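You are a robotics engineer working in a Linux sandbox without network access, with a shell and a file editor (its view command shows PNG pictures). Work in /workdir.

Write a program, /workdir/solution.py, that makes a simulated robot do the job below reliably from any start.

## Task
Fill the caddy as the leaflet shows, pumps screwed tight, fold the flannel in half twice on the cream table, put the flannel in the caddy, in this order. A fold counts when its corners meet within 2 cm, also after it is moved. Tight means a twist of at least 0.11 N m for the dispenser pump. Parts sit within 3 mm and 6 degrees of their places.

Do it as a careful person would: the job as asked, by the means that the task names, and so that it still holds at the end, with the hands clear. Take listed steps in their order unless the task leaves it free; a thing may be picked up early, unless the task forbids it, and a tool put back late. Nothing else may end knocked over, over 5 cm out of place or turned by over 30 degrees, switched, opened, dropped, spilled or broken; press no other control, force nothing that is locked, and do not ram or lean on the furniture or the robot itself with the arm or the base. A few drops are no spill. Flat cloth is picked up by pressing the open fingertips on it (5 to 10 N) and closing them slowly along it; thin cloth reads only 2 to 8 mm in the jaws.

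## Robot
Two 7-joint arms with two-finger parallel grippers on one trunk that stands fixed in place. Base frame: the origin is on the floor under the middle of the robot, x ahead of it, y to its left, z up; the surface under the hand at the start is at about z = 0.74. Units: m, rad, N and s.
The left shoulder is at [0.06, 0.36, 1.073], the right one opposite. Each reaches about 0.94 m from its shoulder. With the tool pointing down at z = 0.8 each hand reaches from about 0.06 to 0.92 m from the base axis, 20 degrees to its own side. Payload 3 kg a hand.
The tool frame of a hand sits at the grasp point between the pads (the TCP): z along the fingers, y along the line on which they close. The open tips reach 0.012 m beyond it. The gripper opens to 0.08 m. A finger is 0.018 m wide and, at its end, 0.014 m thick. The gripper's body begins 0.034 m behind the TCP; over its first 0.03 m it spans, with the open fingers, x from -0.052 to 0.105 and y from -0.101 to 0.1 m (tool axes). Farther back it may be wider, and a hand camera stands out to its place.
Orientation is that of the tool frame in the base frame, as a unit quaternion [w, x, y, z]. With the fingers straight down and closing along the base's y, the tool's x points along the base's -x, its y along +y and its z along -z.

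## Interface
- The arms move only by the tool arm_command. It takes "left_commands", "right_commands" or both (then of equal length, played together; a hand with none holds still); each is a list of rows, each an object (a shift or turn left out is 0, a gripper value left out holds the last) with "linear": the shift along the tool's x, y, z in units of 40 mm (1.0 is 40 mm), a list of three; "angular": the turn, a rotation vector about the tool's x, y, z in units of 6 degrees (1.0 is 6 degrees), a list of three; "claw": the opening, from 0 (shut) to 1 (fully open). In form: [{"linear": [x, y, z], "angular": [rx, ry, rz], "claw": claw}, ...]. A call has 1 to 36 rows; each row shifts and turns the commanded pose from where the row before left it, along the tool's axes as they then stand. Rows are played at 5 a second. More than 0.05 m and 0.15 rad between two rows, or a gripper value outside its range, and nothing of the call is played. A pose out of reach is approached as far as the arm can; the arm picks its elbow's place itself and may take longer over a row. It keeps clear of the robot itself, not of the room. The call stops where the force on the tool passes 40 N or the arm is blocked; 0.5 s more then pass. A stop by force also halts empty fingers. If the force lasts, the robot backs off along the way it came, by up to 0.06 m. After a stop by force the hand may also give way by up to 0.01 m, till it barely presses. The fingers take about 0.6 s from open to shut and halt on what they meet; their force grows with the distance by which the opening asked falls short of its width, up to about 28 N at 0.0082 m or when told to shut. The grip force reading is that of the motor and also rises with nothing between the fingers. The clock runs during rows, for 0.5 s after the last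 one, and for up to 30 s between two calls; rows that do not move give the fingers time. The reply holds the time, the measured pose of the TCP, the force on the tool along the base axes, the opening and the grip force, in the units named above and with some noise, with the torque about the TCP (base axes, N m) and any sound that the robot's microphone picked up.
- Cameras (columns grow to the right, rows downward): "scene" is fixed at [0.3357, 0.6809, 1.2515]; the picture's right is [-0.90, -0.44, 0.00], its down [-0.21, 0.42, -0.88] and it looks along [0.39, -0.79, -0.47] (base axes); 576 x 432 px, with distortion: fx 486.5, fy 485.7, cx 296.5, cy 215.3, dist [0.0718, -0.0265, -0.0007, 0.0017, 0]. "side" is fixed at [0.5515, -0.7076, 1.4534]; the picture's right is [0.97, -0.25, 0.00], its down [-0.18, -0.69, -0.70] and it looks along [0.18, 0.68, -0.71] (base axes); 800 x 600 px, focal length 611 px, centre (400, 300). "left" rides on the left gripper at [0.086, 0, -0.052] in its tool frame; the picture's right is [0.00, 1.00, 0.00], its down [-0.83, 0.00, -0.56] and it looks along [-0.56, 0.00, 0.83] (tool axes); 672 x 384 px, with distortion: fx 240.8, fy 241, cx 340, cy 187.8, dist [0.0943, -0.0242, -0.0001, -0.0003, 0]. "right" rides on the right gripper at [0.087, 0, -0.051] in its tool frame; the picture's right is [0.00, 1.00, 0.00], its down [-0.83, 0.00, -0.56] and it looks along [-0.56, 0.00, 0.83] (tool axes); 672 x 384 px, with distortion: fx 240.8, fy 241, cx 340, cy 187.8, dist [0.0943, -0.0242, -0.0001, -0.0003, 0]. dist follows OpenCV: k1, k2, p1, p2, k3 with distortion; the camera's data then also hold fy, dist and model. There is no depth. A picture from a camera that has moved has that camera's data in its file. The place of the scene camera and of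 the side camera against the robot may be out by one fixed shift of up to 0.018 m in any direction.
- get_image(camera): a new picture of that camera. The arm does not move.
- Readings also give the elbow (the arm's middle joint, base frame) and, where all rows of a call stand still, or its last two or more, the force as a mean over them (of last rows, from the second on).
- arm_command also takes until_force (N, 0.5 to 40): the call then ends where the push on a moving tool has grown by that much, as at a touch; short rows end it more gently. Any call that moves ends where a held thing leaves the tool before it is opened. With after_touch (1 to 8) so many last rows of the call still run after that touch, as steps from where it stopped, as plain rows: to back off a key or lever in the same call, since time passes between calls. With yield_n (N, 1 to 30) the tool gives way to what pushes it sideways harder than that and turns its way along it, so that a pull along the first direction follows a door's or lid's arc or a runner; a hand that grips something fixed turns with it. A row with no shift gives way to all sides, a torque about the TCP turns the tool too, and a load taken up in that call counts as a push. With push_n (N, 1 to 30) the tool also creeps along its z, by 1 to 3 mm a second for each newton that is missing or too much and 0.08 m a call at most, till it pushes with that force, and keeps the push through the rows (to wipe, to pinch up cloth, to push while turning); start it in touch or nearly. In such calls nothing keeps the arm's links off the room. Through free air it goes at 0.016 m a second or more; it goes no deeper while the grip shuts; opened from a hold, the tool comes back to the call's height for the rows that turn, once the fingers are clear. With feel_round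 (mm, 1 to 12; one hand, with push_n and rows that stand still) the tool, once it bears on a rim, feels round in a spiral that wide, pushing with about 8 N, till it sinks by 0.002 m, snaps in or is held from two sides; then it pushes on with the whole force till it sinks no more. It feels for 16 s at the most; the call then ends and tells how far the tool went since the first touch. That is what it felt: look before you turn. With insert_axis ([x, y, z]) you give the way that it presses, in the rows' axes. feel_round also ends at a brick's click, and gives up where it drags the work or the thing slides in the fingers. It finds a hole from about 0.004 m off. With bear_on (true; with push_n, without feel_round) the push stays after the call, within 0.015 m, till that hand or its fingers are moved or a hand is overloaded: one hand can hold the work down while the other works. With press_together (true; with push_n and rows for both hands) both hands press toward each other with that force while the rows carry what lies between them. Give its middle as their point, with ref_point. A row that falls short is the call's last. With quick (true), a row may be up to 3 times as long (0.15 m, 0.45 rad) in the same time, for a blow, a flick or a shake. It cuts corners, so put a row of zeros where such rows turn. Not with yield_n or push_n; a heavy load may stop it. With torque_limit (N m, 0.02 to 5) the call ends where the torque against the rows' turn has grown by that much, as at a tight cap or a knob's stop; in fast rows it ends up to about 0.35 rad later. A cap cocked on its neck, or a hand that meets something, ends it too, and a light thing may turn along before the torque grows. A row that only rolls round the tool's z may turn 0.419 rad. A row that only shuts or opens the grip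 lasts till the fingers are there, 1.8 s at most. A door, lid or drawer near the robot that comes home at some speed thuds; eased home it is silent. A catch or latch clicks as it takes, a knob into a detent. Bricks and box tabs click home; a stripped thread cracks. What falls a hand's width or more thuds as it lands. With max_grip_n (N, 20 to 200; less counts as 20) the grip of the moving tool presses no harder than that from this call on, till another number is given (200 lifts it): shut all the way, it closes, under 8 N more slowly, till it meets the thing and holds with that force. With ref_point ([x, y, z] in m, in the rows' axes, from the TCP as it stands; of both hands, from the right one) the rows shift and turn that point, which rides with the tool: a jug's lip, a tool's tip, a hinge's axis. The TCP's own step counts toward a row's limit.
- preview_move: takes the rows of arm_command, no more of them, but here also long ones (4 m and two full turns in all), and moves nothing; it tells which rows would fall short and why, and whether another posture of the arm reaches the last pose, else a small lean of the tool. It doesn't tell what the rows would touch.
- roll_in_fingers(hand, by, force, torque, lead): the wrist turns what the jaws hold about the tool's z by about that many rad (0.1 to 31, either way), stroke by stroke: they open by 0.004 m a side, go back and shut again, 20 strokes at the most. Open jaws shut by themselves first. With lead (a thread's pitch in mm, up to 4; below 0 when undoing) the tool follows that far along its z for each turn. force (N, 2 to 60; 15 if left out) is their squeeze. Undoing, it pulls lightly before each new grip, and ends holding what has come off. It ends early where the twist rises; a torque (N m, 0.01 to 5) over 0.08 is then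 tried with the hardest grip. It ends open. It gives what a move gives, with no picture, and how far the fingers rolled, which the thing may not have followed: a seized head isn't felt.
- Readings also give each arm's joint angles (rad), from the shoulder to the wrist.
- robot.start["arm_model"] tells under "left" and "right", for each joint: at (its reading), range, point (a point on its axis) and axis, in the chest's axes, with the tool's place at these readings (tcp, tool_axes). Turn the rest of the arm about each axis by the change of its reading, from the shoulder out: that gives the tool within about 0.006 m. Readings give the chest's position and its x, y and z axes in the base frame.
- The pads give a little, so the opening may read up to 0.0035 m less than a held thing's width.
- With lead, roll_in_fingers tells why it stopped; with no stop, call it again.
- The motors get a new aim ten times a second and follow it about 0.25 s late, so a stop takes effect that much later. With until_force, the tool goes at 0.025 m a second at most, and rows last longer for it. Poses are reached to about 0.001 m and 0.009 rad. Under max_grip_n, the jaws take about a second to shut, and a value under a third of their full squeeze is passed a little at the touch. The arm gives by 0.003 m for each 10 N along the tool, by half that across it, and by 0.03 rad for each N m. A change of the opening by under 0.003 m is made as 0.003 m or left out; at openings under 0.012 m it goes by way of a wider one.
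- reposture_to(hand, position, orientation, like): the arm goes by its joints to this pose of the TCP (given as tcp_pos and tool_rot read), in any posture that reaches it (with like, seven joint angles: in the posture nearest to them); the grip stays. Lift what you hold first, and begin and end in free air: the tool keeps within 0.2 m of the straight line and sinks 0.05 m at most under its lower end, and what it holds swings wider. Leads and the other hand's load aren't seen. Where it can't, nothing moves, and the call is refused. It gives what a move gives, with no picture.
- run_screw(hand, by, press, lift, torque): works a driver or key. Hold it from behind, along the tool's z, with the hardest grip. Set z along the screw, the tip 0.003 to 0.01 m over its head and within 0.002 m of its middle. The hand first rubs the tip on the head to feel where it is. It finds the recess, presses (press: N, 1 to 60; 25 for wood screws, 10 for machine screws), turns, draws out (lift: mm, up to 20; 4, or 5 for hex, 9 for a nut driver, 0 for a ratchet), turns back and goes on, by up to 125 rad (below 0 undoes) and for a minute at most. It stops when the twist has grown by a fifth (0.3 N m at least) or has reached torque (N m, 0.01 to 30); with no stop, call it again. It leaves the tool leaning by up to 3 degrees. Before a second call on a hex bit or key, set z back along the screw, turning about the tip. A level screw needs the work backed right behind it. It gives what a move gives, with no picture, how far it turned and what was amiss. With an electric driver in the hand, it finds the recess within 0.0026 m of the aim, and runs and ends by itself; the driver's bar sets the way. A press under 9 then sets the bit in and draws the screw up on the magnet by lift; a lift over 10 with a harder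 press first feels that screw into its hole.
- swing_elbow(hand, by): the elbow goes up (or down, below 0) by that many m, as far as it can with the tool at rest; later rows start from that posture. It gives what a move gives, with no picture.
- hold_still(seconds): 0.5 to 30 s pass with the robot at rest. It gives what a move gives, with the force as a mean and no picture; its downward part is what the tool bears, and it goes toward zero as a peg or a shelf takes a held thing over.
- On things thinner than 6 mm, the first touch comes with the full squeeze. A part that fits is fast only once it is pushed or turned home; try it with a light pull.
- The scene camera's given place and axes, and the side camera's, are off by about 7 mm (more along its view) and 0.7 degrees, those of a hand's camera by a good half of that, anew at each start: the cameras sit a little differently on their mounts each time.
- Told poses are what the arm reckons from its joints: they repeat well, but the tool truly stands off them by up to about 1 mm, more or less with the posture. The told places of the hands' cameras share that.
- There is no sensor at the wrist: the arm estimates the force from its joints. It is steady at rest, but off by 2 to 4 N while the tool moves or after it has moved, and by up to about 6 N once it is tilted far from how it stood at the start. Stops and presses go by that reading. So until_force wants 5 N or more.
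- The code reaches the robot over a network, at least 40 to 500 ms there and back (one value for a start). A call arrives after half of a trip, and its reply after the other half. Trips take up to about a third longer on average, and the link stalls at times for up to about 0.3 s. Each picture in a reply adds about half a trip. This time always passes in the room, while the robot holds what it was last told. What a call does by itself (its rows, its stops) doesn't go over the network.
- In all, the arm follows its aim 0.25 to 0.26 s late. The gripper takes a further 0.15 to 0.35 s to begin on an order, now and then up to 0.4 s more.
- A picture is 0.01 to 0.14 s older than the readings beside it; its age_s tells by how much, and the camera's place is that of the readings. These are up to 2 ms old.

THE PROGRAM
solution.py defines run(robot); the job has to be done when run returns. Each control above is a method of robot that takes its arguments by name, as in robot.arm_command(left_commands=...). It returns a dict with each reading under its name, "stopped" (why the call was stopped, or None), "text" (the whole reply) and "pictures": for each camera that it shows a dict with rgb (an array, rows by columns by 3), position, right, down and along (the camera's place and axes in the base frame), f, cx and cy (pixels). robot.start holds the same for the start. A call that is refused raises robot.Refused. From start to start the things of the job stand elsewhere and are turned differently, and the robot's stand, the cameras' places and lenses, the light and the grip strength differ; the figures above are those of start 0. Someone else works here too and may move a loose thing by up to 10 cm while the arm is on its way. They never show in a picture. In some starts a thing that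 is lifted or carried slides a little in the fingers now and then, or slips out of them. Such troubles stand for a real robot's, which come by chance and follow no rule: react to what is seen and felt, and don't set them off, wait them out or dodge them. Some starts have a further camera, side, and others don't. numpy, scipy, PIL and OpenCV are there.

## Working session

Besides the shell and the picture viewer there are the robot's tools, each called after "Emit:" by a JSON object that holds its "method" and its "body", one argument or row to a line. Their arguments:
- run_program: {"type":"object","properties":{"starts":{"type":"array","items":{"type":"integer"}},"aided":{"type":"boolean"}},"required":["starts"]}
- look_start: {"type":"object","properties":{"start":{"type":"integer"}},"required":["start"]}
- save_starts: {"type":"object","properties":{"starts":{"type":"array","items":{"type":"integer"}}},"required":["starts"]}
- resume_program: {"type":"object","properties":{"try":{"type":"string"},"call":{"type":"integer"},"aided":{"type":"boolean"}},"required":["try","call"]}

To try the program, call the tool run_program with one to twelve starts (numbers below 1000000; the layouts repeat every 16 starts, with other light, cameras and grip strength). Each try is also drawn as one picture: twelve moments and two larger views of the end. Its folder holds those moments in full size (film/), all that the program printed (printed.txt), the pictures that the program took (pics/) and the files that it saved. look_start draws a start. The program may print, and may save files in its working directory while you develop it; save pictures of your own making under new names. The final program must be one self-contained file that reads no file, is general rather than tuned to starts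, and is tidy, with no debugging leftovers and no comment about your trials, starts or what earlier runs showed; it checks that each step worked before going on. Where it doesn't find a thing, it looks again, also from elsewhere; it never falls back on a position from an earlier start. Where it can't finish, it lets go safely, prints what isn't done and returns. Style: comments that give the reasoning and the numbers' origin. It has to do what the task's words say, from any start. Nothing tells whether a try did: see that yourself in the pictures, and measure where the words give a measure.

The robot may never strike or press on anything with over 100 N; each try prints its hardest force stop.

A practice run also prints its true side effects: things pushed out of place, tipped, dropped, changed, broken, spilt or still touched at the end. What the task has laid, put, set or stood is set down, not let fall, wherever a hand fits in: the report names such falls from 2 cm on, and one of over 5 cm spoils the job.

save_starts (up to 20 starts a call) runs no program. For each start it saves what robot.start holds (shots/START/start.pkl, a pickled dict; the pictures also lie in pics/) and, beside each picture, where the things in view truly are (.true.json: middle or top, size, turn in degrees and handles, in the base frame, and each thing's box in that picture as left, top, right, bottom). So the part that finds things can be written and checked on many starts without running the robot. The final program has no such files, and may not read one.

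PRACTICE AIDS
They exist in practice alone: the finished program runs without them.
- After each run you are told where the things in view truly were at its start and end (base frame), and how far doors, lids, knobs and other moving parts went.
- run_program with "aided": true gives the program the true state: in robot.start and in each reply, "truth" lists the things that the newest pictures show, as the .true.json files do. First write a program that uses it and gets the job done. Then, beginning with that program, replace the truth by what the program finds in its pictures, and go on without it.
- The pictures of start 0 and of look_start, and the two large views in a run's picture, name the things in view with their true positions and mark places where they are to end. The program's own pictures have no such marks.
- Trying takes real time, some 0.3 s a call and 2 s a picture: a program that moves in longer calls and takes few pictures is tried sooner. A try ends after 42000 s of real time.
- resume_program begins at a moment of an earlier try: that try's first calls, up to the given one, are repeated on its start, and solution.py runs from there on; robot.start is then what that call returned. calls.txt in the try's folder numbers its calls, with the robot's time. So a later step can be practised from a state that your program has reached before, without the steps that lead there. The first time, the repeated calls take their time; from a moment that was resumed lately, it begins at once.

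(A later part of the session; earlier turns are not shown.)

```bash
cd /workdir && ls && wc -l src/*.py dev/r3.py dev/spy.py && cat src/80_flannel.py
```

```text
__pycache__
dev
pics
py
runs
shots
solution.py
src
src_011
src_013
start0
v
    18 src/00_head.py
   109 src/10_geometry.py
   150 src/20_things.py
   143 src/30_pictures.py
   169 src/40_fitting.py
   103 src/45_outline.py
   176 src/50_motion.py
   164 src/60_scene.py
    99 src/65_planning.py
   100 src/67_sliding.py
   293 src/70_filling.py
   316 src/80_flannel.py
    51 src/90_run.py
    56 dev/r3.py
    41 dev/spy.py
  1988 total
# ---------------------------------------------------------------------------------------------
# Folding the flannel
# ---------------------------------------------------------------------------------------------
# How an edge of 1, 2 or 4 layers is pinched: the opening; the outer finger's gap from the edge;
# how much higher the inner fingertip stands, which is the cloth's pressed thickness; the most lean.
PINCHES = {1: (0.05, 0.009, 0.0035, 20), 2: (0.058, 0.009, 0.0065, 20), 4: (0.078, 0.011, 0.012, 9)}
HELD = 0.0015           # each layer keeps the shut jaws at least so far apart
FINGER = 0.014          # a fingertip's thickness
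# The outline after 0, 1 and 2 folds: its short side (from, to) and its long side (from, to). The
# upper bounds are passed where the corners lie more than about 2 cm apart.
SHAPES = [(0.265, 0.3, 0.265, 0.3), (0.125, 0.153, 0.27, 0.303), (0.12, 0.153, 0.13, 0.164)]


def jaw(xy, z, inward, side, lean=0.0):
    """The pose for an edge: closing along the heading `inward`, the camera to that side of it (1: left)."""
    return Pose(at(xy, z), tool(inward - 90 * side, lean, inward))


def folds_in(outline):
    """How many folds the outline shows, or None if it isn't a neat rectangle."""
    short, long = outline.sides
    for folds, (a, b, c, d) in enumerate(SHAPES):
        if a < short < b and c < long < d and outline.area > 0.84 * short * long:
            return folds
    return None


def near_hem(outline):
    """The left and right corner of a hem that lies free toward the robot, or None."""
    found = []
    for (i, _, _), (j, _, _) in itertools.permutations(outline.tips(), 2):
        left, right = outline.points[i], outline.points[j]
        inward = wrap(heading(left - right) - 90)
        if 0.225 < dist(left, right) < 0.295 and abs(inward) < 40 and (outline.middle - left) @ towards(inward) > 0:
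            found.append((outline.bow(i, j) + 0.3 * abs(dist(left, right) - SIDE), (left, right)))
    return min(found, key=lambda hem: hem[0], default=(0, None))[1]


class Folding:
    """The flannel is spread and folded by both hands, watched by the left one's camera."""

    def __init__(self, arms, scene):
        self.arms, self.scene = arms, scene
        self.left, self.right = arms.hands
        self.sides = {self.left: 1, self.right: -1}
        self.line = 0.135       # the y about which it is spread: both arms reach far enough there
        self.last_y = 0.27      # where to look for it first: it lies to the left of the caddy
        self.folds = 0

    def overview(self):
        """The flannel's whole outline from above."""
        left, right = self.left, self.right
        for y in (self.last_y, 0.15, 0.4, -0.1):
            self.arms.insist(self.arms.move({left: [left.overhead(left.pose), Pose([0.66, y, 1.02], tool())],
                                             right: [right.overhead(right.pose), REST['right']]}, opening=WIDE, settle=1))
            with contextlib.suppress(Trouble):
                outline = Outline(left.look(), LAYER * 2 ** self.folds)
                if outline.seen.mean() > 0.97:
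                    self.last_y = outline.middle[1]
                    return outline
        raise Trouble('the flannel was not found')

    def keep_clear(self):
        """Note where the flannel lies, so that the caddy isn't slid into it."""
        polygon = cv2.boxPoints(cv2.minAreaRect(self.overview().points.astype(np.float32))).astype(float)
        self.scene.heaps = [Thing(Body('flannel', 'pink', [Prism(polygon, 0.0, 0.04)]), Pose.standing(0, 0, 0))]
        self.left.travel(REST['left'])

    def carry(self, stages, layers=1, **options):
        """Move the hands that hold the flannel from stage to stage; they must still hold it then."""
        arrived = self.arms.move({hand: [stage[hand] for stage in stages] for hand in stages[0]}, **options)
        if any(hand.width < HELD * layers for hand in stages[0]):
            raise Trouble('the flannel is not between the fingers')
        self.arms.insist(arrived or not self.arms.stopped)

    def pinch(self, spots, layers):
        """Take the flannel by its edge. spots: {hand: (point on the edge, heading inward, side)}.

        The inner fingertip presses on the cloth and stays put, so that the cloth doesn't shift. The
        outer one slides along the table and shoves the edge up against it. The hand leans so that
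        both tips bear at once; aiming 3 to 6 mm too deep gives the 5 to 10 N a tip that this takes.
        """
        opening, gap, step, most_lean = PINCHES[layers]
        sink, shut = 0.002 + 0.001 * layers, 0.0045 * layers

        def stance(point, inward, side, width):
            lean = min(math.degrees(math.asin(step / (width + FINGER))), most_lean)
            cos, sin = towards(lean)
            return jaw(point + towards(inward) * (opening - gap - cos * width / 2 - TIP * sin),
                       TABLE + sin * (width / 2 + FINGER) + TIP * cos - sink, inward, side, lean)

        widths = np.linspace(opening, shut, 1 + math.ceil((opening - shut) / 0.006))
        paths = {hand: [stance(*spot, width) for width in widths] for hand, spot in spots.items()}
        for hand, path in paths.items():
            self.check_room(hand, path[0], opening)
        self.arms.insist(self.arms.move({hand: [path[0].shifted(UP * 0.05), path[0].shifted(UP * 0.012)]
                                         for hand, path in paths.items()}, opening=opening, settle=1))
        self.arms.insist(self.arms.move({hand: path[:1] for hand, path in paths.items()},
                                        speed=0.04, settle=1, pressing=True))
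        # The fingers start a row later than the arm, so the first row only lifts a hair.
        paths = {hand: [path[0].shifted(UP * 0.0002)] + path[1:] for hand, path in paths.items()}
        if self.arms.play(paths, [*widths[1:], 0.0], pressing=True):
            self.arms.play({hand: [hand.aim] * 2 for hand in spots}, [None] * 2, pressing=True)
        else:
            self.arms.grip(list(spots), 0.0)
        self.carry([{hand: hand.aim.shifted(UP * 0.025) for hand in spots}], layers, speed=0.08)

    def check_room(self, hand, pose, opening):
        points = pose.points(gripper(opening))
        if hand.stretch(pose) > 0.7 or any(thing.gap(points) < LEAST_ROOM for thing in self.scene.known()):
            raise Trouble('the flannel lies where the hand cannot take it')

    def let_go(self, inward, opening, share=1.0):
        """Open so that the finger on the `inward` side stays put, or by that share, and doesn't drag the cloth."""
        steps = np.array([1, 2, 3, 4, 4, 4]) / 4
        self.arms.play({hand: [hand.aim.shifted(at(-towards(angle) * share * opening / 2 * k, 0.0012 * k)) for k in steps]
                        for hand, angle in inward.items()}, [*(0.006 + opening * steps[:4]), None, None])

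    def put_down(self):
        """After a trouble: lay down what a hand still holds, over the table, and let go."""
        holders = [hand for hand in self.sides if HELD < hand.width < 0.03]
        if holders and min(hand.pose.p[2] for hand in holders) > TABLE + 0.08:
            hand = holders[0]
            other, side = next(other for other in self.sides if other is not hand), self.sides[hand]
            other.grip(WIDE)
            other.move(other.overhead(other.pose), REST[other.name])
            hand.move(hand.leaning(at(hand.pose.xy, 1.1), 0), hand.leaning([0.7, self.line + side * 0.15, 1.1], 0),
                      hand.leaning([0.66, self.line - side * 0.1, TABLE + 0.03], 90 * side), speed=0.15)
            holders, self.folds = [hand], 0
        for hand in holders:
            hand.move(hand.pose.raised_to(TABLE + 0.032), speed=0.1)
            hand.grip(0.05)

    def drag_out(self, outline):
        """Take a heap by its sharpest near corner and drag that along the table's edge, past the
        middle. The cloth trails out behind it, with a hem toward the robot."""
        hand, options = self.left, []
        for k, angle, inward in outline.tips():
            tip = outline.points[k]
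            pose = Pose(at(tip + towards(inward) * 0.023, TABLE + 0.0135), tool(heading(outline.middle - tip) + 6))
            options += [(angle + 400 * tip[0], tip, pose) for pose in (pose, pose.turned(180)) if hand.reaches(pose)][:1]
        if not options:
            raise Trouble('no corner of the flannel is within reach')
        _, tip, pose = min(options, key=lambda option: option[0])
        self.check_room(hand, pose, 0.04)
        hand.travel(pose.raised_to(TABLE + 0.09), 0.04)
        if np.linalg.norm(Outline(hand.look()).points - tip, axis=1).min() > 0.012:
            raise Trouble('the flannel is not where it was')
        hand.move(pose.raised_to(TABLE + 0.028), settle=1)
        hand.move(pose, speed=0.04, settle=1, pressing=True)
        # Rows that move a hair keep their 0.2 s, so the fingers close along the cloth in 1.2 s.
        if not self.arms.play({hand: [pose.shifted(UP * 0.0003 * (k % 2)) for k in range(8)]},
                              [*np.linspace(0.04, 0.0, 7)[1:], None, None], pressing=True):
            hand.grip(0.0)
        way = ((tip[0] - 0.022, tip[1] - 0.005, -30), (0.645, self.line + 0.195, 30),
               (0.645, self.line + 0.09, 80), (0.66, self.line - 0.11, 100))
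        self.last_y = self.line
        self.carry([{hand: Pose([x, y, TABLE + 0.025], tool(yaw))} for x, y, yaw in way], speed=0.15)
        hand.grip(0.06)

    def take_hem(self, left, right):
        """Pinch a hem near both its corners, after a close look at each. Returns half the hands' distance."""
        inward, across = heading(left - right) - 90, unit(left - right)
        self.arms.insist(self.arms.move(
            {hand: [jaw(corner - across * side * 0.022 + towards(inward) * 0.02, TABLE + 0.1, inward, side)]
             for (hand, side), corner in zip(self.sides.items(), (left, right))}, opening=0.05, settle=1))
        seen = [Outline(hand.look()).corner(inward + side * 135)[0] for hand, side in self.sides.items()]
        if max(dist(seen[0], left), dist(seen[1], right)) > 0.035:
            raise Trouble('the flannel is not where it was')
        left, right = seen
        inward, across = heading(left - right) - 90, unit(left - right)
        # The two hands can't come nearer to each other than 0.222 m.
        inset = float(np.clip((dist(left, right) - 0.222) / 2, 0.008, 0.025))
        self.pinch({hand: (corner - across * side * inset, inward, side)
                    for (hand, side), corner in zip(self.sides.items(), seen)}, 1)
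        return dist(left, right) / 2 - inset

    def abreast(self, half, x, z, lean=0, y=None, inward=0):
        """Both hands side by side, leaning more where they must to reach."""
        poses = {}
        for hand, side in self.sides.items():
            xy = np.array([x, self.line if y is None else y]) + towards(inward + 90) * side * half
            pose = jaw(xy, z, inward, side, lean)
            poses[hand] = pose if hand.stretch(pose) < 0.695 else hand.leaning(pose.p, inward - 90 * side, least=lean)
        return poses

    def hang(self, half):
        """Let the flannel hang free just off the table's edge, where its creases fall out. Drawn
        forward from there, it comes over the edge flat."""
        self.last_y = self.line
        self.carry([{hand: hand.pose.raised_to(TABLE + 0.13) for hand in self.sides}, self.abreast(half, 0.63, 1.04),
                    self.abreast(half, 0.52, 1.04), self.abreast(half, 0.52, 0.97)], speed=0.15, settle=2)

    def spread(self, left, right):
        half = max(self.take_hem(left, right) + 0.003, 0.111)
        self.hang(half)
        self.carry([self.abreast(half, 0.62, 0.93), self.abreast(half, 0.8, 0.8, 25), self.abreast(half, 0.84, 0.785, 30)],
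                   speed=0.13)
        self.arms.grip(self.arms.hands, 0.05)

    def first_fold(self, left, right):
        """Lay the flannel out from its hem till the other hem lies on the table, then bring the held
        one back onto that. The last 6 cm go by two looks at the lower corners."""
        half = self.take_hem(left, right) + 0.0015
        self.hang(half)
        self.carry([self.abreast(half, 0.62, 0.93), self.abreast(half, 0.812, 0.84, 20), self.abreast(half, 0.715, 0.8)],
                   speed=0.12, settle=1)
        # The pinched hem falls 40.5 mm in front of the TCP, and 10 mm to the left, once let go.
        for short, z in ((0.018, 0.778), (0.0, 0.775)):
            left, right = (lower_corner(hand.look(), 0, -90 * side) for hand, side in self.sides.items())
            inward = heading(left - right) - 90
            if abs(dist(left, right) - SIDE) > 0.03 or abs(wrap(inward)) > 20:
                raise Trouble('the lower hem does not lie flat')
            x, y = (left + right) / 2 + towards(inward) * (0.0405 + short) - towards(inward + 90) * 0.01
            self.carry([self.abreast(half, x, z, 0, y, inward)], speed=0.07, settle=1)
        self.let_go({hand: inward for hand in self.sides}, 0.045)
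        self.folds = 1

    def second_fold(self, outline):
        """Take the left end by both layers, about midway, and lay it on the right end."""
        hand = self.left
        left, right = (outline.points[outline.farthest(angle)] for angle in (135, -135))
        inward = heading(right - left)
        ahead, back, depth = towards(inward + 90), -towards(inward), 0.06
        self.arms.insist(hand.move(jaw(left + ahead * depth - back * 0.02, TABLE + 0.11, inward, -1), opening=0.05, settle=1))
        close = Outline(hand.look(), 2 * LAYER)
        corner = close.points[close.farthest(inward - 135)]
        if dist(corner, left) > 0.035:
            raise Trouble('the flannel is not where it was')
        self.pinch({hand: (close.edge_point(corner, ahead, depth, back), inward, -1)}, 2)

        def over(xy, z):
            return {hand: jaw(xy + ahead * depth, z, inward, -1)}

        # The pinched end falls 44 mm beyond the TCP once let go.
        middle = (corner + right) / 2
        self.carry([over(middle + back * 0.045, 0.835), over(middle - back * 0.005, 0.84),
                    over(right + back * 0.066, 0.797)], speed=0.1, settle=1)
        with contextlib.suppress(Trouble):
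            seen = lower_corner(hand.look(), inward + 180, inward + 90)
            right = seen if dist(seen, right) < 0.03 else right
        self.carry([over(right + back * 0.044, 0.785)], speed=0.06, settle=1)
        self.let_go({hand: inward + 180}, 0.055, 0.7)
        hand.move(hand.pose.shifted(at(-back * 0.02, 0.05)), speed=0.08)
        self.folds = 2

    def fold(self):
        """Take the flannel, step by step as it is seen to lie, to two folds. Returns its outline then."""
        self.scene.heaps = []
        bottles = max(thing.middle[1] for thing in self.scene.load) + 0.03
        # The hand that holds the right corner needs 0.1 m beside that corner.
        self.line = max(0.135, bottles + SIDE / 2 + 0.096)
        for _ in range(9):
            outline = self.overview()
            folds = folds_in(outline)
            self.folds = folds if folds is not None and folds <= self.folds else 0
            (left, left_fault), (right, right_fault) = outline.corner(135), outline.corner(-135)
            if self.folds == 2:
                return outline
            if self.folds == 1:
                self.second_fold(outline)
            elif max(left_fault, right_fault) < 0.005 and 0.265 < dist(left, right) < 0.295 and outline.area > 0.055:
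                self.first_fold(left, right)
            elif near_hem(outline):
                self.spread(*near_hem(outline))
            else:
                self.drag_out(outline)
        raise Trouble('the flannel does not come to lie neatly')

    def lay_in_tray(self):
        """Carry the folded flannel by its near edge, close to the loose corners, so that the layers
        can't shift. It is lowered onto the tray's far side and drawn back till it lies flat."""
        hand, scene = self.right, self.scene
        outline = self.fold()
        self.left.travel(REST['left'])
        scene.relocate(scene.caddy)
        inward = wrap(outline.yaw, 90)
        ahead, leftward, depth = towards(inward), towards(inward + 90), T['d3']
        corner = outline.points[outline.farthest(inward - 135)]
        hand.travel(jaw(corner + leftward * depth + ahead * 0.03, TABLE + 0.11, inward, -1))
        close = Outline(hand.look(), 0.022)
        if dist(close.points[close.farthest(inward - 135)], corner) > 0.035:
            raise Trouble('the flannel is not where it was')
        edge = close.edge_point(close.points[close.farthest(inward - 135)], leftward, depth, -ahead)
        self.pinch({hand: (edge, inward, -1)}, 4)
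        grip, final = edge + ahead * 0.06, scene.caddy.pose.yaw + 90
        away = towards(final)
        end = (scene.caddy.pose.points([TRAY_X, 0.004, 0.0]) + yawed(final - inward) @ at(grip - outline.middle, 0.0))[:2]

        def over(xy, z, angle=final):
            return {hand: hand.leaning(at(xy, z), angle + 90)}

        # At 1.04 m its lower edge passes over the pumps.
        self.carry([over(grip + ahead * 0.03, 0.83, inward), over(grip + ahead * 0.05, 0.95, inward),
                    over(grip + ahead * 0.02, 1.04, inward)], 4, speed=0.1)
        self.carry([over(end + away * 0.05, 1.04), over(end + away * 0.09, 0.95), over(end + away * 0.09, 0.9)], 4,
                   speed=0.15, settle=3)
        self.carry([over(end + away * 0.085, 0.862), over(end + away * 0.012, 0.805), over(end, 0.795), over(end, T['z3'])], 4,
                   speed=0.07, settle=1, pressing=True)
        e=away; R=hand; A=self.arms
        w0=R.width; n=8; W=0.07; c0=R.aim.R[:,1]*np.sign(R.aim.R[:2,1]@e); inner=R.aim.p+c0*w0/2+R.aim.R[:,2]*TIP; path=[]
        for tilt in range(T['tilt3'],-1,-2):
            path=[]
            for k in list(range(0,n+1))+[n]:
                wk=w0+(W-w0)*k/n; Rk=tipped(tilt*k/n,final+180)@R.aim.R; ck=Rk[:,1]*np.sign(Rk[:2,1]@e); path.append(Pose(inner-ck*wk/2-Rk[:,2]*TIP+[0,0,0.0002*(k==0)],Rk))
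            if R.stretch(path[-1])<0.697: break
        A.play({R:path},[w0+(W-w0)*k/n for k in range(1,n+1)]+[None]*2,pressing=True)
        hand.move(hand.aim.shifted(UP * 0.06), speed=0.08)

    def check_in_tray(self):
        caddy = self.scene.caddy.pose
        outline = Outline(self.scene.view(caddy.points([TRAY_X, 0.0, 0.0])[:2], 0), FLOOR + 4 * LAYER)
        if dist(outline.middle, caddy.points([TRAY_X, 0.0, 0.0])[:2]) > 0.035 or outline.sides[1] > 0.19:
            raise Trouble('the flannel does not lie neatly in the tray')
```

```bash
cd /workdir && cat src/90_run.py dev/spy.py dev/r3.py
```

```text
# ---------------------------------------------------------------------------------------------
# The job
# ---------------------------------------------------------------------------------------------
def retried(step, recover, tries):
    """Run a step; after a trouble, recover and run it again."""
    for attempt in range(tries):
        try:
            if attempt:
                recover()
            return step()
        except Trouble as trouble:
            if attempt == tries - 1:
                raise
            print('Trying again:', trouble)


def run(robot):
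    arms = Arms(robot)
    scene = Scene(arms.right)
    filling, folding = Filling(arms, scene), Folding(arms, scene)

    def look_round():
        folding.keep_clear()
        scene.calibrate()
        scene.survey()
        scene.calibrate_by_caddy(arms.left)

    # The leaflet's order: the soap, both bottles, both pumps. The far pump goes first, so that the
    # near one isn't in the hand's way.
    rigid = [('find the things', look_round)]
    rigid += [(f'put the {part.body.name} in its pocket', functools.partial(filling.put_in, part))
              for part in (scene.soap, scene.wash, scene.lotion)]
    rigid += [(f'screw a pump onto the {bottle.body.name}', functools.partial(filling.fit_pump, bottle))
              for bottle in (scene.lotion, scene.wash)]
    rigid += [('slide the caddy back', filling.put_back)]
    steps = [(name, step, filling.recover, filling.set_back, 7) for name, step in rigid]
    steps += [(name, step, folding.put_down, folding.put_down, tries) for name, step, tries in (
        ('fold the flannel twice', folding.fold, 7), ('lay the flannel in the caddy', folding.lay_in_tray, 4),
        ('see it lie neatly there', folding.check_in_tray, 1))]

    for done, (_, step, recover, let_go, tries) in enumerate(steps):
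        try:
            retried(step, recover, tries)
        except (Trouble, robot.Refused) as trouble:
            print(f'Stopped: {trouble}. Not done:', '; '.join(name for name, *_ in steps[done:]))
            with contextlib.suppress(Trouble, robot.Refused):
                let_go()
            break
    for hand in arms.hands:
        with contextlib.suppress(Trouble, robot.Refused):
            hand.travel(REST[hand.name])
# ---- dev harness: logs calls, saves pictures, keeps truth
import pickle, time, traceback
_log=open('log.txt','w')
np.set_printoptions(precision=4,suppress=True,linewidth=200)
def log(*a,**k): print(*a,file=_log,flush=True,**k)
class Spy:
    def __init__(s,robot):
        s.r=robot; s.start=robot.start; s.Refused=robot.Refused; s.last=dict(robot.start); s.truth=robot.start.get('truth'); s.n=0; s.tag=None; s.k=0; s.calls=open('rows.txt','w')
    def __getattr__(s,name):
        f=getattr(s.r,name)
        def g(**kw):
            s.k+=1
            try: rep=f(**kw)
            except s.Refused as e: log('REFUSED',name,str(e)[:200]); raise
            s.last.update({k:v for k,v in rep.items() if k!='pictures'})
            if rep.get('truth'): s.truth=rep['truth']
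            if name=='get_image':
                cam=kw['camera']; d=dict(rep['pictures'][cam]); d['readings']={k:v for k,v in s.last.items() if k not in('text','arm_model')}; d['cam']=cam
                d['rgb']=np.asarray(d['rgb']).astype(np.uint8); s.n+=1
                tag=s.tag or '%03d'%s.n; s.tag=None
                pickle.dump(d,open(f'shot_{tag}.pkl','wb')); log(f'#{s.k} shot',tag,cam)
            elif name!='preview_move':
                l=s.last; ex=[x for x in rep['text'].split('\n') if x and not x.startswith(('left_','right_','chest','time','truth','stops so far')) and 'joints allow' not in x]
                hs=[h for h in('left','right') if h+'_commands' in kw or kw.get('hand')==h]
                print(f"#{s.k} t={l['time']:.1f} {name[:4]}",*[f"{h[0]}{len(kw.get(h+'_commands',[]))} p={l[h+'_tcp_pos']} F={l[h+'_contact_force']} w={l[h+'_grip_width']} g={l[h+'_gripper_force']} j={l[h+'_joint angles']}" for h in hs],' '.join(ex)[:300],file=s.calls,flush=True)
                if ex: log(f"#{s.k} t={l['time']:.1f}",' '.join(ex)[:170])
            return rep
        return g
    def things(s):
        t=s.truth or []
        return t['things'] if isinstance(t,dict) and 'things' in t else t
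    def thing(s,name): return [t for t in s.things() if t['name']==name and 'centre' in t]
    def cloth(s,tag=''):
        t=s.thing('flannel')
        if t:
            if tag: log(tag,'cloth',t[0]['own_corners'],'open',t[0]['lies_open'],'top',t[0]['top_z'],f"#{s.k} t={s.last['time']}")
            return np.array(t[0]['own_corners'])
def start_number():
    import os
    try: return int(os.getcwd().split('start')[-1].split('_')[0])
    except ValueError: return 0
# ---- instrumented full run
NAMES={'caddy':'caddy','soap':'soap bar','hand wash':'hand wash bottle','hand lotion':'hand lotion bottle','pump holder':'pump holder','pump':'dispenser pump'}
def err(thing,pose=None):
    pose=pose or thing.pose; b=thing.body
    if pose is None: return b.name+' None'
    c=pose.points([0,-0.007,-0.0095] if b is PUMP else [0,0,b.corners[:,2].max()/2]); ts=S.thing(NAMES[b.name])
    if not ts: return b.name+' at %s y%.0f'%(c.round(3),pose.yaw)
    t=min(ts,key=lambda t:dist(t['centre'],c)); e=(c-np.array(t['centre']))*1000
    return '%s e=%.1f,%.1f,%.1f y%.1f tilt %s/%.1f'%(b.name,*e,wrap(pose.yaw-t['yaw'],b.symmetry),t.get('tilt'),math.degrees(math.acos(min(1,pose.R[2,2]))))
def now(): return '#%d t=%.0f'%(S.k,S.last['time'])
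def spy_on(cls,name,after,before=None):
    f=getattr(cls,name)
    def g(self,*a,**k):
        if before: before(self,*a,**k)
        try: r=f(self,*a,**k)
        except Trouble as e:
            if not getattr(e,'told',0): log('  !',name,e,now()); e.told=1
            raise
        after(self,r,*a,**k); return r
    g.__name__=name; setattr(cls,name,g)
def gaps(c): return np.round(sorted(np.linalg.norm((c[i]-c[j])[:2])*1000 for i in range(4) for j in range(i))).astype(int).tolist()
SUMMARY=[]
def cloth_note(tag,o=None):
    c=S.cloth(tag)
    log(tag,now(),'gaps',c is not None and gaps(c),o and ('sides',o.sides,'area %.4f'%o.area,'folds',folds_in(o),o.middle)); return c
def instrument():
    f0=align
    def al(body,pose,shots,others=(),frame=None,ways=ON_TABLE,**k):
        p,q=f0(body,pose,shots,others,frame,ways,**k); al.all.append(round(q,2))
        if 'mount' in k: log('  mount q%.2f'%q,k['mount'])
        return p,q
    al.all=[]; globals()['align']=al
    spy_on(Scene,'best_fit',lambda s,r,t,st,sh,*a: log('  fit',r,sorted(al.all)[-3:],t.pose is not None and ('a%.2f '%agreement(t.body,t.pose,sh,s.known(t))+err(t))),lambda *a:al.all.clear())
    spy_on(Scene,'survey',lambda s,r: log('survey',*[err(t) for t in s.things],now(),sep='\n  '))
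    spy_on(Scene,'calibrate_by_caddy',lambda s,r,h: pickle.dump({'right':s.hand.mount,'left':h.mount},open('mounts.pkl','wb')))
    spy_on(Filling,'refit_in_hand',lambda s,r,sh: log('  jaws',al.all,s.was,'->',err(s.carried.thing)),lambda s,sh:(al.all.clear(),setattr(s,'was',err(s.carried.thing))))
    spy_on(Filling,'move_to',lambda s,r,t,*a: log('moved',t.body.name,now()),lambda s,t,r,*a: log('move',t.body.name,'cost %.0f w %.3f op %.3f pick'%(r.cost,r.width,r.opening),(t.pose@r.held.inverse()).p,round(s.hand.twist(t.pose@r.held.inverse())),round(tilt_of(t.pose@r.held.inverse())),'put',round(s.hand.twist(r.goal@r.held.inverse())),round(tilt_of(r.goal@r.held.inverse())),now()))
    spy_on(Filling,'slide',lambda s,r,g,P: log('slid',r,'grip',g.p,round(g.yaw),round(tilt_of(g)),'miss',(s.scene.caddy.pose.xy-P[-1].xy).round(3),round(s.scene.caddy.pose.yaw-P[-1].yaw),'to',P[-1].xy,round(P[-1].yaw),now()))
    spy_on(Filling,'descend',lambda s,r,p,f: log('  descend',r,'dz %.1f'%(1000*(s.hand.pose.p[2]-p.p[2])),'w',s.hand.width,s.hand.force,now()))
    spy_on(Filling,'screw',lambda s,r,*a,**k: log('screw',r,s.arms.stopped,s.hand.pose.p,now()))
    for n in('put_in','fit_pump','put_back','recover'): spy_on(Filling,n,lambda s,r,*a,n=n: log('DONE',n,*[x.body.name for x in a],now()))
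    spy_on(Filling,'fit_pump',lambda s,r,b: (s.hand.travel(s.hand.overhead(s.hand.pose)),s.hand.look(),log('pump end',err(s.scene.load[-1]),err(b))))
    spy_on(Folding,'overview',lambda s,r: cloth_note('over%d'%s.folds,r))
    for n in('drag_out','spread','first_fold','second_fold','lay_in_tray','put_down'): spy_on(Folding,n,lambda s,r,*a,n=n: log('DONE',n,now()))
    spy_on(Folding,'pinch',lambda s,r,sp,l: log('  pinched',l,[h.width for h in sp],now()))
    spy_on(Folding,'check_in_tray',lambda s,r: SUMMARY.append((lambda c:c is not None and gaps(c)[-1])(cloth_note('end'))))
    def lc(*a,f=lower_corner): r=f(*a); log('  lower corner',r); S.cloth('  '); return r
    globals()['lower_corner']=lc
_run=run
def run(robot):
    global S,T
    S=Spy(robot); t0=time.time(); instrument(); k=start_number()
    T=[dict(d3=0.03,z3=0.79,tilt3=0),dict(d3=0.05,z3=0.774,tilt3=14)][k%2]
    try: _run(S)
    except Exception as e: log(traceback.format_exc()); print('EXC',str(e)[:80])
    print(SUMMARY,round(time.time()-t0),S.last['time'])
```

```bash
cd /workdir && cat src/00_head.py src/10_geometry.py src/20_things.py src/50_motion.py
```

```text
"""Fill the basin caddy as its leaflet shows, fold the flannel twice and lay it in the tray."""
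import collections
import contextlib
import functools
import heapq
import itertools
import math

import cv2
import numpy as np
from scipy.optimize import least_squares
from scipy.spatial.transform import Rotation


class Trouble(Exception):
    """A step can't be completed."""


# ---------------------------------------------------------------------------------------------
# Geometry. Lengths are in m; headings, yaws and leans are in degrees.
# ---------------------------------------------------------------------------------------------
TABLE = 0.74
UP = np.array([0.0, 0.0, 1.0])


def unit(v):
    return np.asarray(v, float) / np.linalg.norm(v)


def heading(v):
    return math.degrees(math.atan2(v[1], v[0]))


def towards(angle):
    return np.array([math.cos(math.radians(angle)), math.sin(math.radians(angle))])


def wrap(angle, period=360.0):
    return (angle + period / 2) % period - period / 2


def at(xy, z):
    return np.array([xy[0], xy[1], z])


def dist(a, b):
    return float(np.linalg.norm(np.subtract(a, b)))


def rotation(vector):
    return Rotation.from_rotvec(vector).as_matrix()


def rotvec(matrix):
    return Rotation.from_matrix(matrix).as_rotvec()


def yawed(angle):
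    (c, s) = towards(angle)
    return np.array([[c, -s, 0.0], [s, c, 0.0], [0.0, 0.0, 1.0]])


def tipped(lean, toward):
    """The turn that swings a thing's lower end by `lean` toward the heading `toward`."""
    return rotation(at(towards(toward - 90), 0.0) * math.radians(lean))


def tool(yaw=0.0, lean=0.0, toward=None):
    """Fingers down, the hand's camera looking along `yaw`; then the fingers lean `toward`."""
    return tipped(lean, yaw if toward is None else toward) @ yawed(yaw) @ np.diag([-1.0, 1.0, -1.0])


def box_corners(low, high):
    return np.array(list(itertools.product(*zip(low, high))), float)


class Pose:
    """A place and an orientation."""

    def __init__(self, p, R):
        self.p, self.R = np.array(p, float), np.array(R, float)

    @classmethod
    def standing(cls, x, y, yaw, z=TABLE):
        return cls([x, y, z], yawed(yaw))

    def __matmul__(self, other):
        return Pose(self.points(other.p), self.R @ other.R)

    def points(self, local):
        return np.asarray(local, float) @ self.R.T + self.p

    def local(self, points):
        return (np.asarray(points, float) - self.p) @ self.R

    def inverse(self):
        return Pose(-self.p @ self.R, self.R.T)

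    def shifted(self, by):
        return Pose(self.p + by, self.R)

    def raised_to(self, z):
        return Pose(at(self.p, z), self.R)

    def turned(self, angle):
        return Pose(self.p, self.R @ yawed(angle))

    def nudged(self, step):
        """Shifted by step[:3] and turned by step[3:] (rad), both along its own axes."""
        return self @ Pose(step[:3], rotation(step[3:]))

    def between(self, other, share):
        return Pose(self.p + (other.p - self.p) * share,
                    self.R @ rotation(rotvec(self.R.T @ other.R) * share))

    def angle_to(self, other):
        return math.degrees(np.linalg.norm(rotvec(self.R.T @ other.R)))

    @property
    def xy(self):
        return self.p[:2]

    @property
    def yaw(self):
        return heading(self.R[:, 0])


# ---------------------------------------------------------------------------------------------
# The things, as measured. Each has its origin in the middle of its underside, z up.
# ---------------------------------------------------------------------------------------------
# Mixes of red, green and blue in which a thing is darker than what lies round it. Wood has 0.55 as
# much blue as red in light and in shade, so NOT_WOOD is zero all over it. The other three are about
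# zero on all that is grey, so that shadows, gloss and lettering make no edges.
GREY, ANY_CHANGE, NOT_WOOD = np.ones(3) / 3, np.zeros(3), np.array([-0.55, 0.0, 1.0])
NOT_PURPLE, NOT_BLUE, NOT_GREEN = np.array([[-0.8, 2.0, -1.2], [1.0, 0.0, -0.9], [2.0, -2.2, 0.3]])


def rectangle(length, width, x=0.0, y=0.0):
    return np.array([[1, -1], [1, 1], [-1, 1], [-1, -1]]) * [length / 2, width / 2] + [x, y]


def circle(diameter):
    """Twenty corners; 1.008 sets the sides as far inside the circle as the corners are outside."""
    return np.array([towards(a) for a in range(0, 360, 18)]) * diameter / 2 * 1.008


def shell(low, high, pitch=0.011):
    """Points all over the surface of a box."""
    steps = [np.linspace(a, b, 1 + math.ceil((b - a) / pitch)) for a, b in zip(low, high)]
    grid = np.stack(np.meshgrid(*steps), -1).reshape(-1, 3)
    return grid[((grid == low) | (grid == high)).any(1)]


class Prism:
    """An upright convex piece. Its edges are looked for in the colour mix `dark_in`, if any."""

    def __init__(self, polygon, bottom, top, dark_in=None, rounding=0.0):
        self.dark_in, self.rounding = dark_in, rounding
        self.corners = np.array([at(p, z) for z in (bottom, top) for p in polygon])
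        self.low, self.high = self.corners.min(0), self.corners.max(0)
        sides = [at(unit([d[1], -d[0]]), 0.0) for d in np.roll(polygon, -1, axis=0) - polygon]
        self.normals = np.array(sides + [UP, -UP])
        self.offsets = (self.corners @ self.normals.T).max(0)
        self.edges = []
        for k, side in enumerate(sides):
            after = (k + 1) % len(sides)
            inward = -rounding * (side + sides[k - 1]), -rounding * (side + sides[after])
            low = [at(polygon[i], bottom + rounding) + d for i, d in zip((k, after), inward)]
            high = [at(polygon[i], top - rounding) + d for i, d in zip((k, after), inward)]
            self.edges += [(*low, side, -UP), (*high, side, UP), (low[0], high[0], side, sides[k - 1])]

    def contour(self, eye):
        """Its edges that stand against the background as seen from `eye`: (from, to, outward, mix)."""
        found = []
        for a, b, one, other in self.edges if self.dark_in is not None else ():
            sight = eye - (a + b) / 2
            if (one @ sight > 0) != (other @ sight > 0):
                out = unit(np.cross(b - a, sight))
                out *= np.sign(out @ (one + other))
                found.append((a + out * self.rounding, b + out * self.rounding, out, self.dark_in))
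        return found

    def gap(self, points):
        """How near these points come to it, at the least."""
        return (points @ self.normals.T - self.offsets).max(1).min()

    def hides(self, points, eye, margin):
        """Which of the sight lines from these points to `eye` pass within `margin` of it."""
        slopes = (eye - points) @ self.normals.T + 1e-12
        shares = (self.offsets + margin - points @ self.normals.T) / slopes
        return np.where(slopes < 0, shares, 0.0).max(1) < np.where(slopes > 0, shares, 1.0).min(1)


class Body:
    """A shape: `prisms` as seen (the first has its colour), `openings` in its top, `solids` as felt.

    It is the same again after a turn by `symmetry` about its z, and is gripped at one of the
    heights `grips` on that axis.
    """

    def __init__(self, name, colour, prisms, symmetry=360.0, grips=(), openings=(), solids=None):
        self.name, self.colour, self.symmetry, self.grips = name, colour, symmetry, grips
        self.prisms, self.openings, self.solids = prisms, openings, solids or prisms
        self.corners = np.vstack([prism.corners for prism in prisms])
        self.size = prisms[0].high - prisms[0].low
        self.middle = prisms[0].corners.mean(0)
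        self.skin = np.vstack([shell(prism.low, prism.high) for prism in prisms])
        coloured = [prism for prism in prisms if prism.dark_in is prisms[0].dark_in]
        self.coloured = np.vstack([prism.corners for prism in coloured])
        shares = np.array(list(itertools.product(np.linspace(0.2, 0.8, 4), repeat=3)))
        self.core = np.vstack([prism.low + (prism.high - prism.low) * shares for prism in coloured])

    def rims(self):
        """The edges of the openings: going outward from the top face, it gets darker."""
        top = self.corners[:, 2].max()
        for polygon in self.openings:
            for a, b in zip(polygon, np.roll(polygon, -1, axis=0)):
                yield at(a, top), at(b, top), at(unit([a[1] - b[1], b[0] - a[0]]), 0.0), -GREY


# The caddy's x runs from the pockets to the tray; -y is its front, with the hand wash's pocket.
POCKET_X, POCKET_Y, TRAY_X = -0.0966, 0.0677, 0.031
FLOOR, RIM = 0.006, 0.030
WALLS = [rectangle(0.26, 0.006, 0.0, -0.095), rectangle(0.26, 0.006, 0.0, 0.095),
         rectangle(0.006, 0.196, 0.127), rectangle(0.009, 0.196, -0.1255), rectangle(0.0104, 0.196, -0.0672),
         rectangle(0.0485, 0.0304, POCKET_X, -0.0283), rectangle(0.0485, 0.0304, POCKET_X, 0.0283)]
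CADDY = Body('caddy', 'wood', [Prism(rectangle(0.26, 0.196), 0.0, RIM, NOT_WOOD)],
             openings=[rectangle(0.186, 0.184, TRAY_X), rectangle(0.0485, 0.0262, POCKET_X),
                       rectangle(0.0485, 0.0485, POCKET_X, POCKET_Y),
                       rectangle(0.0485, 0.0485, POCKET_X, -POCKET_Y)],
             solids=[Prism(rectangle(0.26, 0.196), 0.0, FLOOR)] + [Prism(wall, 0.0, RIM) for wall in WALLS])
SOAP = Body('soap', 'purple', [Prism(rectangle(0.046, 0.024), 0.0, 0.062, NOT_PURPLE, 0.004)], 180.0,
            (0.046, 0.053, 0.016))
NECK_TOP = 0.098
LOTION, WASH = (
    Body(name, colour, [Prism(rectangle(0.046, 0.046), 0.0, 0.084, mix, 0.003), Prism(circle(0.024), 0.084, NECK_TOP)],
         90.0, (0.072, 0.078), [circle(0.017)])
    for name, colour, mix in (('hand lotion', 'blue', NOT_BLUE), ('hand wash', 'green', NOT_GREEN)))
HOLDER = Body('pump holder', 'wood', [Prism(rectangle(0.11, 0.06), 0.0, 0.075, NOT_WOOD)], 180.0)
# A pump's origin is the underside of its collar; the spout points along -y. Its prisms are the
# head, the spout, its nozzle, the stem, the chrome collar and the dip tube.
COLLAR, TUBE = 0.031, 0.062
LOOSE, TIGHT = NECK_TOP - 0.003, NECK_TOP - 0.012     # the collar's height on its bottle
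PUMP = Body('pump', 'black', [
    Prism(circle(0.0195), 0.031, 0.0425, GREY, 0.0005),
    Prism(rectangle(0.0058, 0.025, 0.0, -0.0125), 0.0345, 0.0402, GREY, 0.0025),
    Prism(rectangle(0.005, 0.007, 0.0, -0.0255), 0.0325, 0.0385, GREY, 0.002),
    Prism(circle(0.008), 0.018, 0.031, GREY), Prism(circle(COLLAR), 0.0, 0.018, ANY_CHANGE),
    Prism(circle(0.0055), -TUBE, 0.0, ANY_CHANGE)], grips=(0.0155,))


class Thing:
    """A body and where it is; its pose is None while that isn't known."""

    def __init__(self, body, pose=None):
        self.body, self.pose = body, pose

    @property
    def middle(self):
        return self.pose.points(self.body.middle)

    @property
    def upright(self):
        return abs(self.pose.R[2, 2]) > 0.98

    def under(self, point):
        return all(np.abs(self.pose.local(point)[:2]) < self.body.size[:2] / 2)

    def gap(self, points):
        local = self.pose.local(points)
        return min(solid.gap(local) for solid in self.body.solids)

    def hides(self, points, eye, margin=0.0015):
        local, eye = self.pose.local(points), self.pose.local(eye)
        return np.any([solid.hides(local, eye, margin) for solid in self.body.solids], axis=0)


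# ---------------------------------------------------------------------------------------------
# Moving the arms
# ---------------------------------------------------------------------------------------------
WIDE = 0.08                          # the gripper's full opening
TIP = 0.012                          # how far the fingertips reach beyond the TCP
ROW_SHIFT, ROW_TURN = 0.048, 8.0     # just under a row's limits of 0.05 m and 0.15 rad
EYE, EYE_AXIS = np.array([0.086, 0.0, -0.052]), unit([-0.56, 0.0, 0.83])
EYE_TILT = 34.0                      # the angle between the camera's axis and the fingers
# The hand above the fingers: its slim body, the box on its back and the camera on its stalk.
HAND_BODY = np.vstack([shell([-0.032, -0.103, -0.09], [0.032, 0.103, -0.034]),
                       shell([-0.052, -0.045, -0.11], [-0.032, 0.045, -0.05]),
                       shell([0.04, -0.02, -0.09], [0.106, 0.02, -0.034])])
CRUISE = TABLE + 0.15                # over all that stands on the table: a fitted pump is 0.135 high


@functools.lru_cache(maxsize=32)
def gripper(opening):
    """Points all over the hand, in the tool's frame. Above the pads the fingers splay outward."""
    y = opening / 2
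    finger = np.vstack([shell([-0.009, y, -0.012], [0.009, y + 0.015, TIP]),
                        shell([-0.012, y + 0.005, -0.034], [0.012, y + 0.026, -0.012])])
    return np.vstack([finger, finger * [1, -1, 1], HAND_BODY])


def viewpoint(target, yaw, tilt, distance, roll=0.0):
    """The hand's pose that has its camera look at the target along `yaw`, `tilt` off the vertical."""
    R = tool(yaw, tilt - EYE_TILT)
    sight = R @ EYE_AXIS
    R = rotation(sight * math.radians(roll)) @ R
    return Pose(target - distance * sight - R @ EYE, R)


class Hand:
    """One arm with its gripper and camera, as last read."""

    def __init__(self, arms, name):
        self.arms, self.name = arms, name
        start = arms.robot.start
        self.shoulder = np.add(start['chest position'], start['arm_model'][name]['point'][1])
        self.mount, self.cream = np.zeros(6), None
        self.read(start)

    def read(self, reply):
        w, x, y, z = reply[self.name + '_tool_rot']
        self.pose = Pose(reply[self.name + '_tcp_pos'], Rotation.from_quat([x, y, z, w]).as_matrix())
        self.aim = self.pose
        self.width = reply[self.name + '_grip_width']
        self.force = np.array(reply[self.name + '_contact_force'])

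    def outward(self, p):
        return heading(np.subtract(p[:2], self.shoulder[:2]))

    def stretch(self, pose):
        """From shoulder to wrist. By arm_model the wrist is 0.207 behind the TCP and 0.088 aside."""
        z = pose.R[:, 2]
        arm = pose.p - 0.207 * z - self.shoulder
        return math.hypot(arm @ z, np.linalg.norm(arm - (arm @ z) * z) - 0.088)

    def twist(self, pose):
        """The hand's yaw against the arm, which is what the last joint has to give."""
        z = pose.R[:, 2]
        upright = rotation(np.cross(z, -UP) / np.sinc(math.acos(np.clip(-z[2], -1, 1)) / math.pi)) @ pose.R
        return wrap(heading(-upright[:, 0]) - self.outward(pose.p))

    def reaches(self, pose):
        # The elbow's stop leaves 0.70 m to the wrist. The last joint gives 119 degrees toward the
        # arm's own side and 209 the other way.
        inward = self.twist(pose) * -np.sign(self.shoulder[1])
        return self.stretch(pose) < 0.697 and -113 < inward < 150

    def leaning(self, p, yaw, toward=None, least=0.0):
        """The pose at p with the least lean that is within the arm's reach."""
        toward = self.outward(p) if toward is None else toward
        for lean in np.arange(least, 60.0, 2.0):
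            pose = Pose(p, tool(yaw, lean, toward))
            if self.stretch(pose) < 0.695:
                break
        return pose

    def move(self, *poses, **options):
        return self.arms.move({self: poses}, **options)

    def route(self, start, end):
        """The poses that lead from one to the other; a wide turn must go the way the wrist can."""
        twists = self.twist(start), self.twist(end)
        middle = (start.p + end.p) / 2
        turn = [self.leaning(middle, self.outward(middle) + np.mean(twists))]
        return turn * int(np.ptp(twists) > 140) + [end]

    def overhead(self, pose):
        """The pose raised till the whole hand is at cruising height, as near as the arm reaches."""
        pose = pose.shifted(UP * max(0.0, CRUISE - pose.points(gripper(WIDE))[:, 2].min()))
        while self.stretch(pose) > 0.695:
            pose = pose.shifted(at(towards(self.outward(pose.p)) * -0.003, 0.0))
        return pose

    def travel(self, pose, opening=WIDE):
        """Go up, across and down to a pose with the empty hand; the fingers move only once it is up."""
        up, over = self.overhead(self.pose), self.overhead(pose)
        if dist(up.p, self.pose.p) > 0.002:
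            self.arms.insist(self.move(up))
        self.arms.insist(self.move(*self.route(up, over), pose, opening=opening, settle=1))

    def grip(self, opening):
        self.arms.grip([self], opening)

    def look(self):
        picture = self.arms.robot.get_image(camera=self.name)['pictures'][self.name]
        shot = Shot(picture, self.pose, self.width, self.mount, self.cream)
        self.cream = shot.cream if self.cream is None else self.cream
        return shot


class Arms:
    """Turns poses into rows of arm_command and keeps the readings."""

    def __init__(self, robot):
        self.robot, self.stopped = robot, None
        self.left, self.right = self.hands = Hand(self, 'left'), Hand(self, 'right')

    def call(self, control, **arguments):
        reply = getattr(self.robot, control)(**arguments)
        self.stopped = reply.get('stopped')
        for hand in self.hands:
            hand.read(reply)
        return reply

    def play(self, paths, openings, pressing=False, **options):
        """Play one pose and one opening (or None) a row for each hand. Tells whether they arrived.

        Rows count from the commanded pose. In free air that is the measured one; a hand that
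        is `pressing` stands off it by what the arm gives, so its aim is remembered.
        """
        for first in range(0, len(openings), 36):
            commands = {}
            for hand, path in paths.items():
                rows, before = [], hand.aim
                for pose, opening in zip(path[first:first + 36], openings[first:first + 36]):
                    row = {'linear': (before.local(pose.p) / 0.04).tolist(),
                           'angular': (rotvec(before.R.T @ pose.R) / math.radians(6)).tolist()}
                    rows.append(row if opening is None else {**row, 'claw': float(np.clip(opening / WIDE, 0, 1))})
                    before = pose
                commands[hand.name + '_commands'] = rows
            ends = {hand: path[:first + 36][-1] for hand, path in paths.items()}
            self.call('arm_command', **commands, **options)
            if self.stopped or any(dist(hand.pose.p, end.p) > 0.009 or hand.pose.angle_to(end) > 5
                                   for hand, end in ends.items()):
                return False
            for hand, end in ends.items():
                hand.aim = end if pressing else hand.pose
        return True

    def move(self, routes, speed=0.24, turn=ROW_TURN, opening=None, settle=0, **options):
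        """Go straight from pose to pose, all hands in step."""
        paths = {hand: [hand.aim] for hand in routes}
        for stage in zip(*routes.values()):
            legs = [(hand, path[-1], pose) for (hand, path), pose in zip(paths.items(), stage)]
            count = math.ceil(max(max(dist(a.p, b.p) / min(speed / 5, ROW_SHIFT), a.angle_to(b) / turn, 1e-6)
                                  for _, a, b in legs))
            for hand, a, b in legs:
                paths[hand] += [a.between(b, k / count) for k in range(1, count + 1)]
        paths = {hand: path[1:] + path[-1:] * settle for hand, path in paths.items()}
        return self.play(paths, [opening] * len(next(iter(paths.values()))), **options)

    def insist(self, arrived):
        if not arrived:
            raise Trouble(self.stopped or 'an arm fell short of its aim')

    def grip(self, hands, opening):
        aims = [hand.aim for hand in hands]
        self.play({hand: [hand.aim] for hand in hands}, [opening])
        if not self.stopped:
            for hand, aim in zip(hands, aims):
                hand.aim = aim
```

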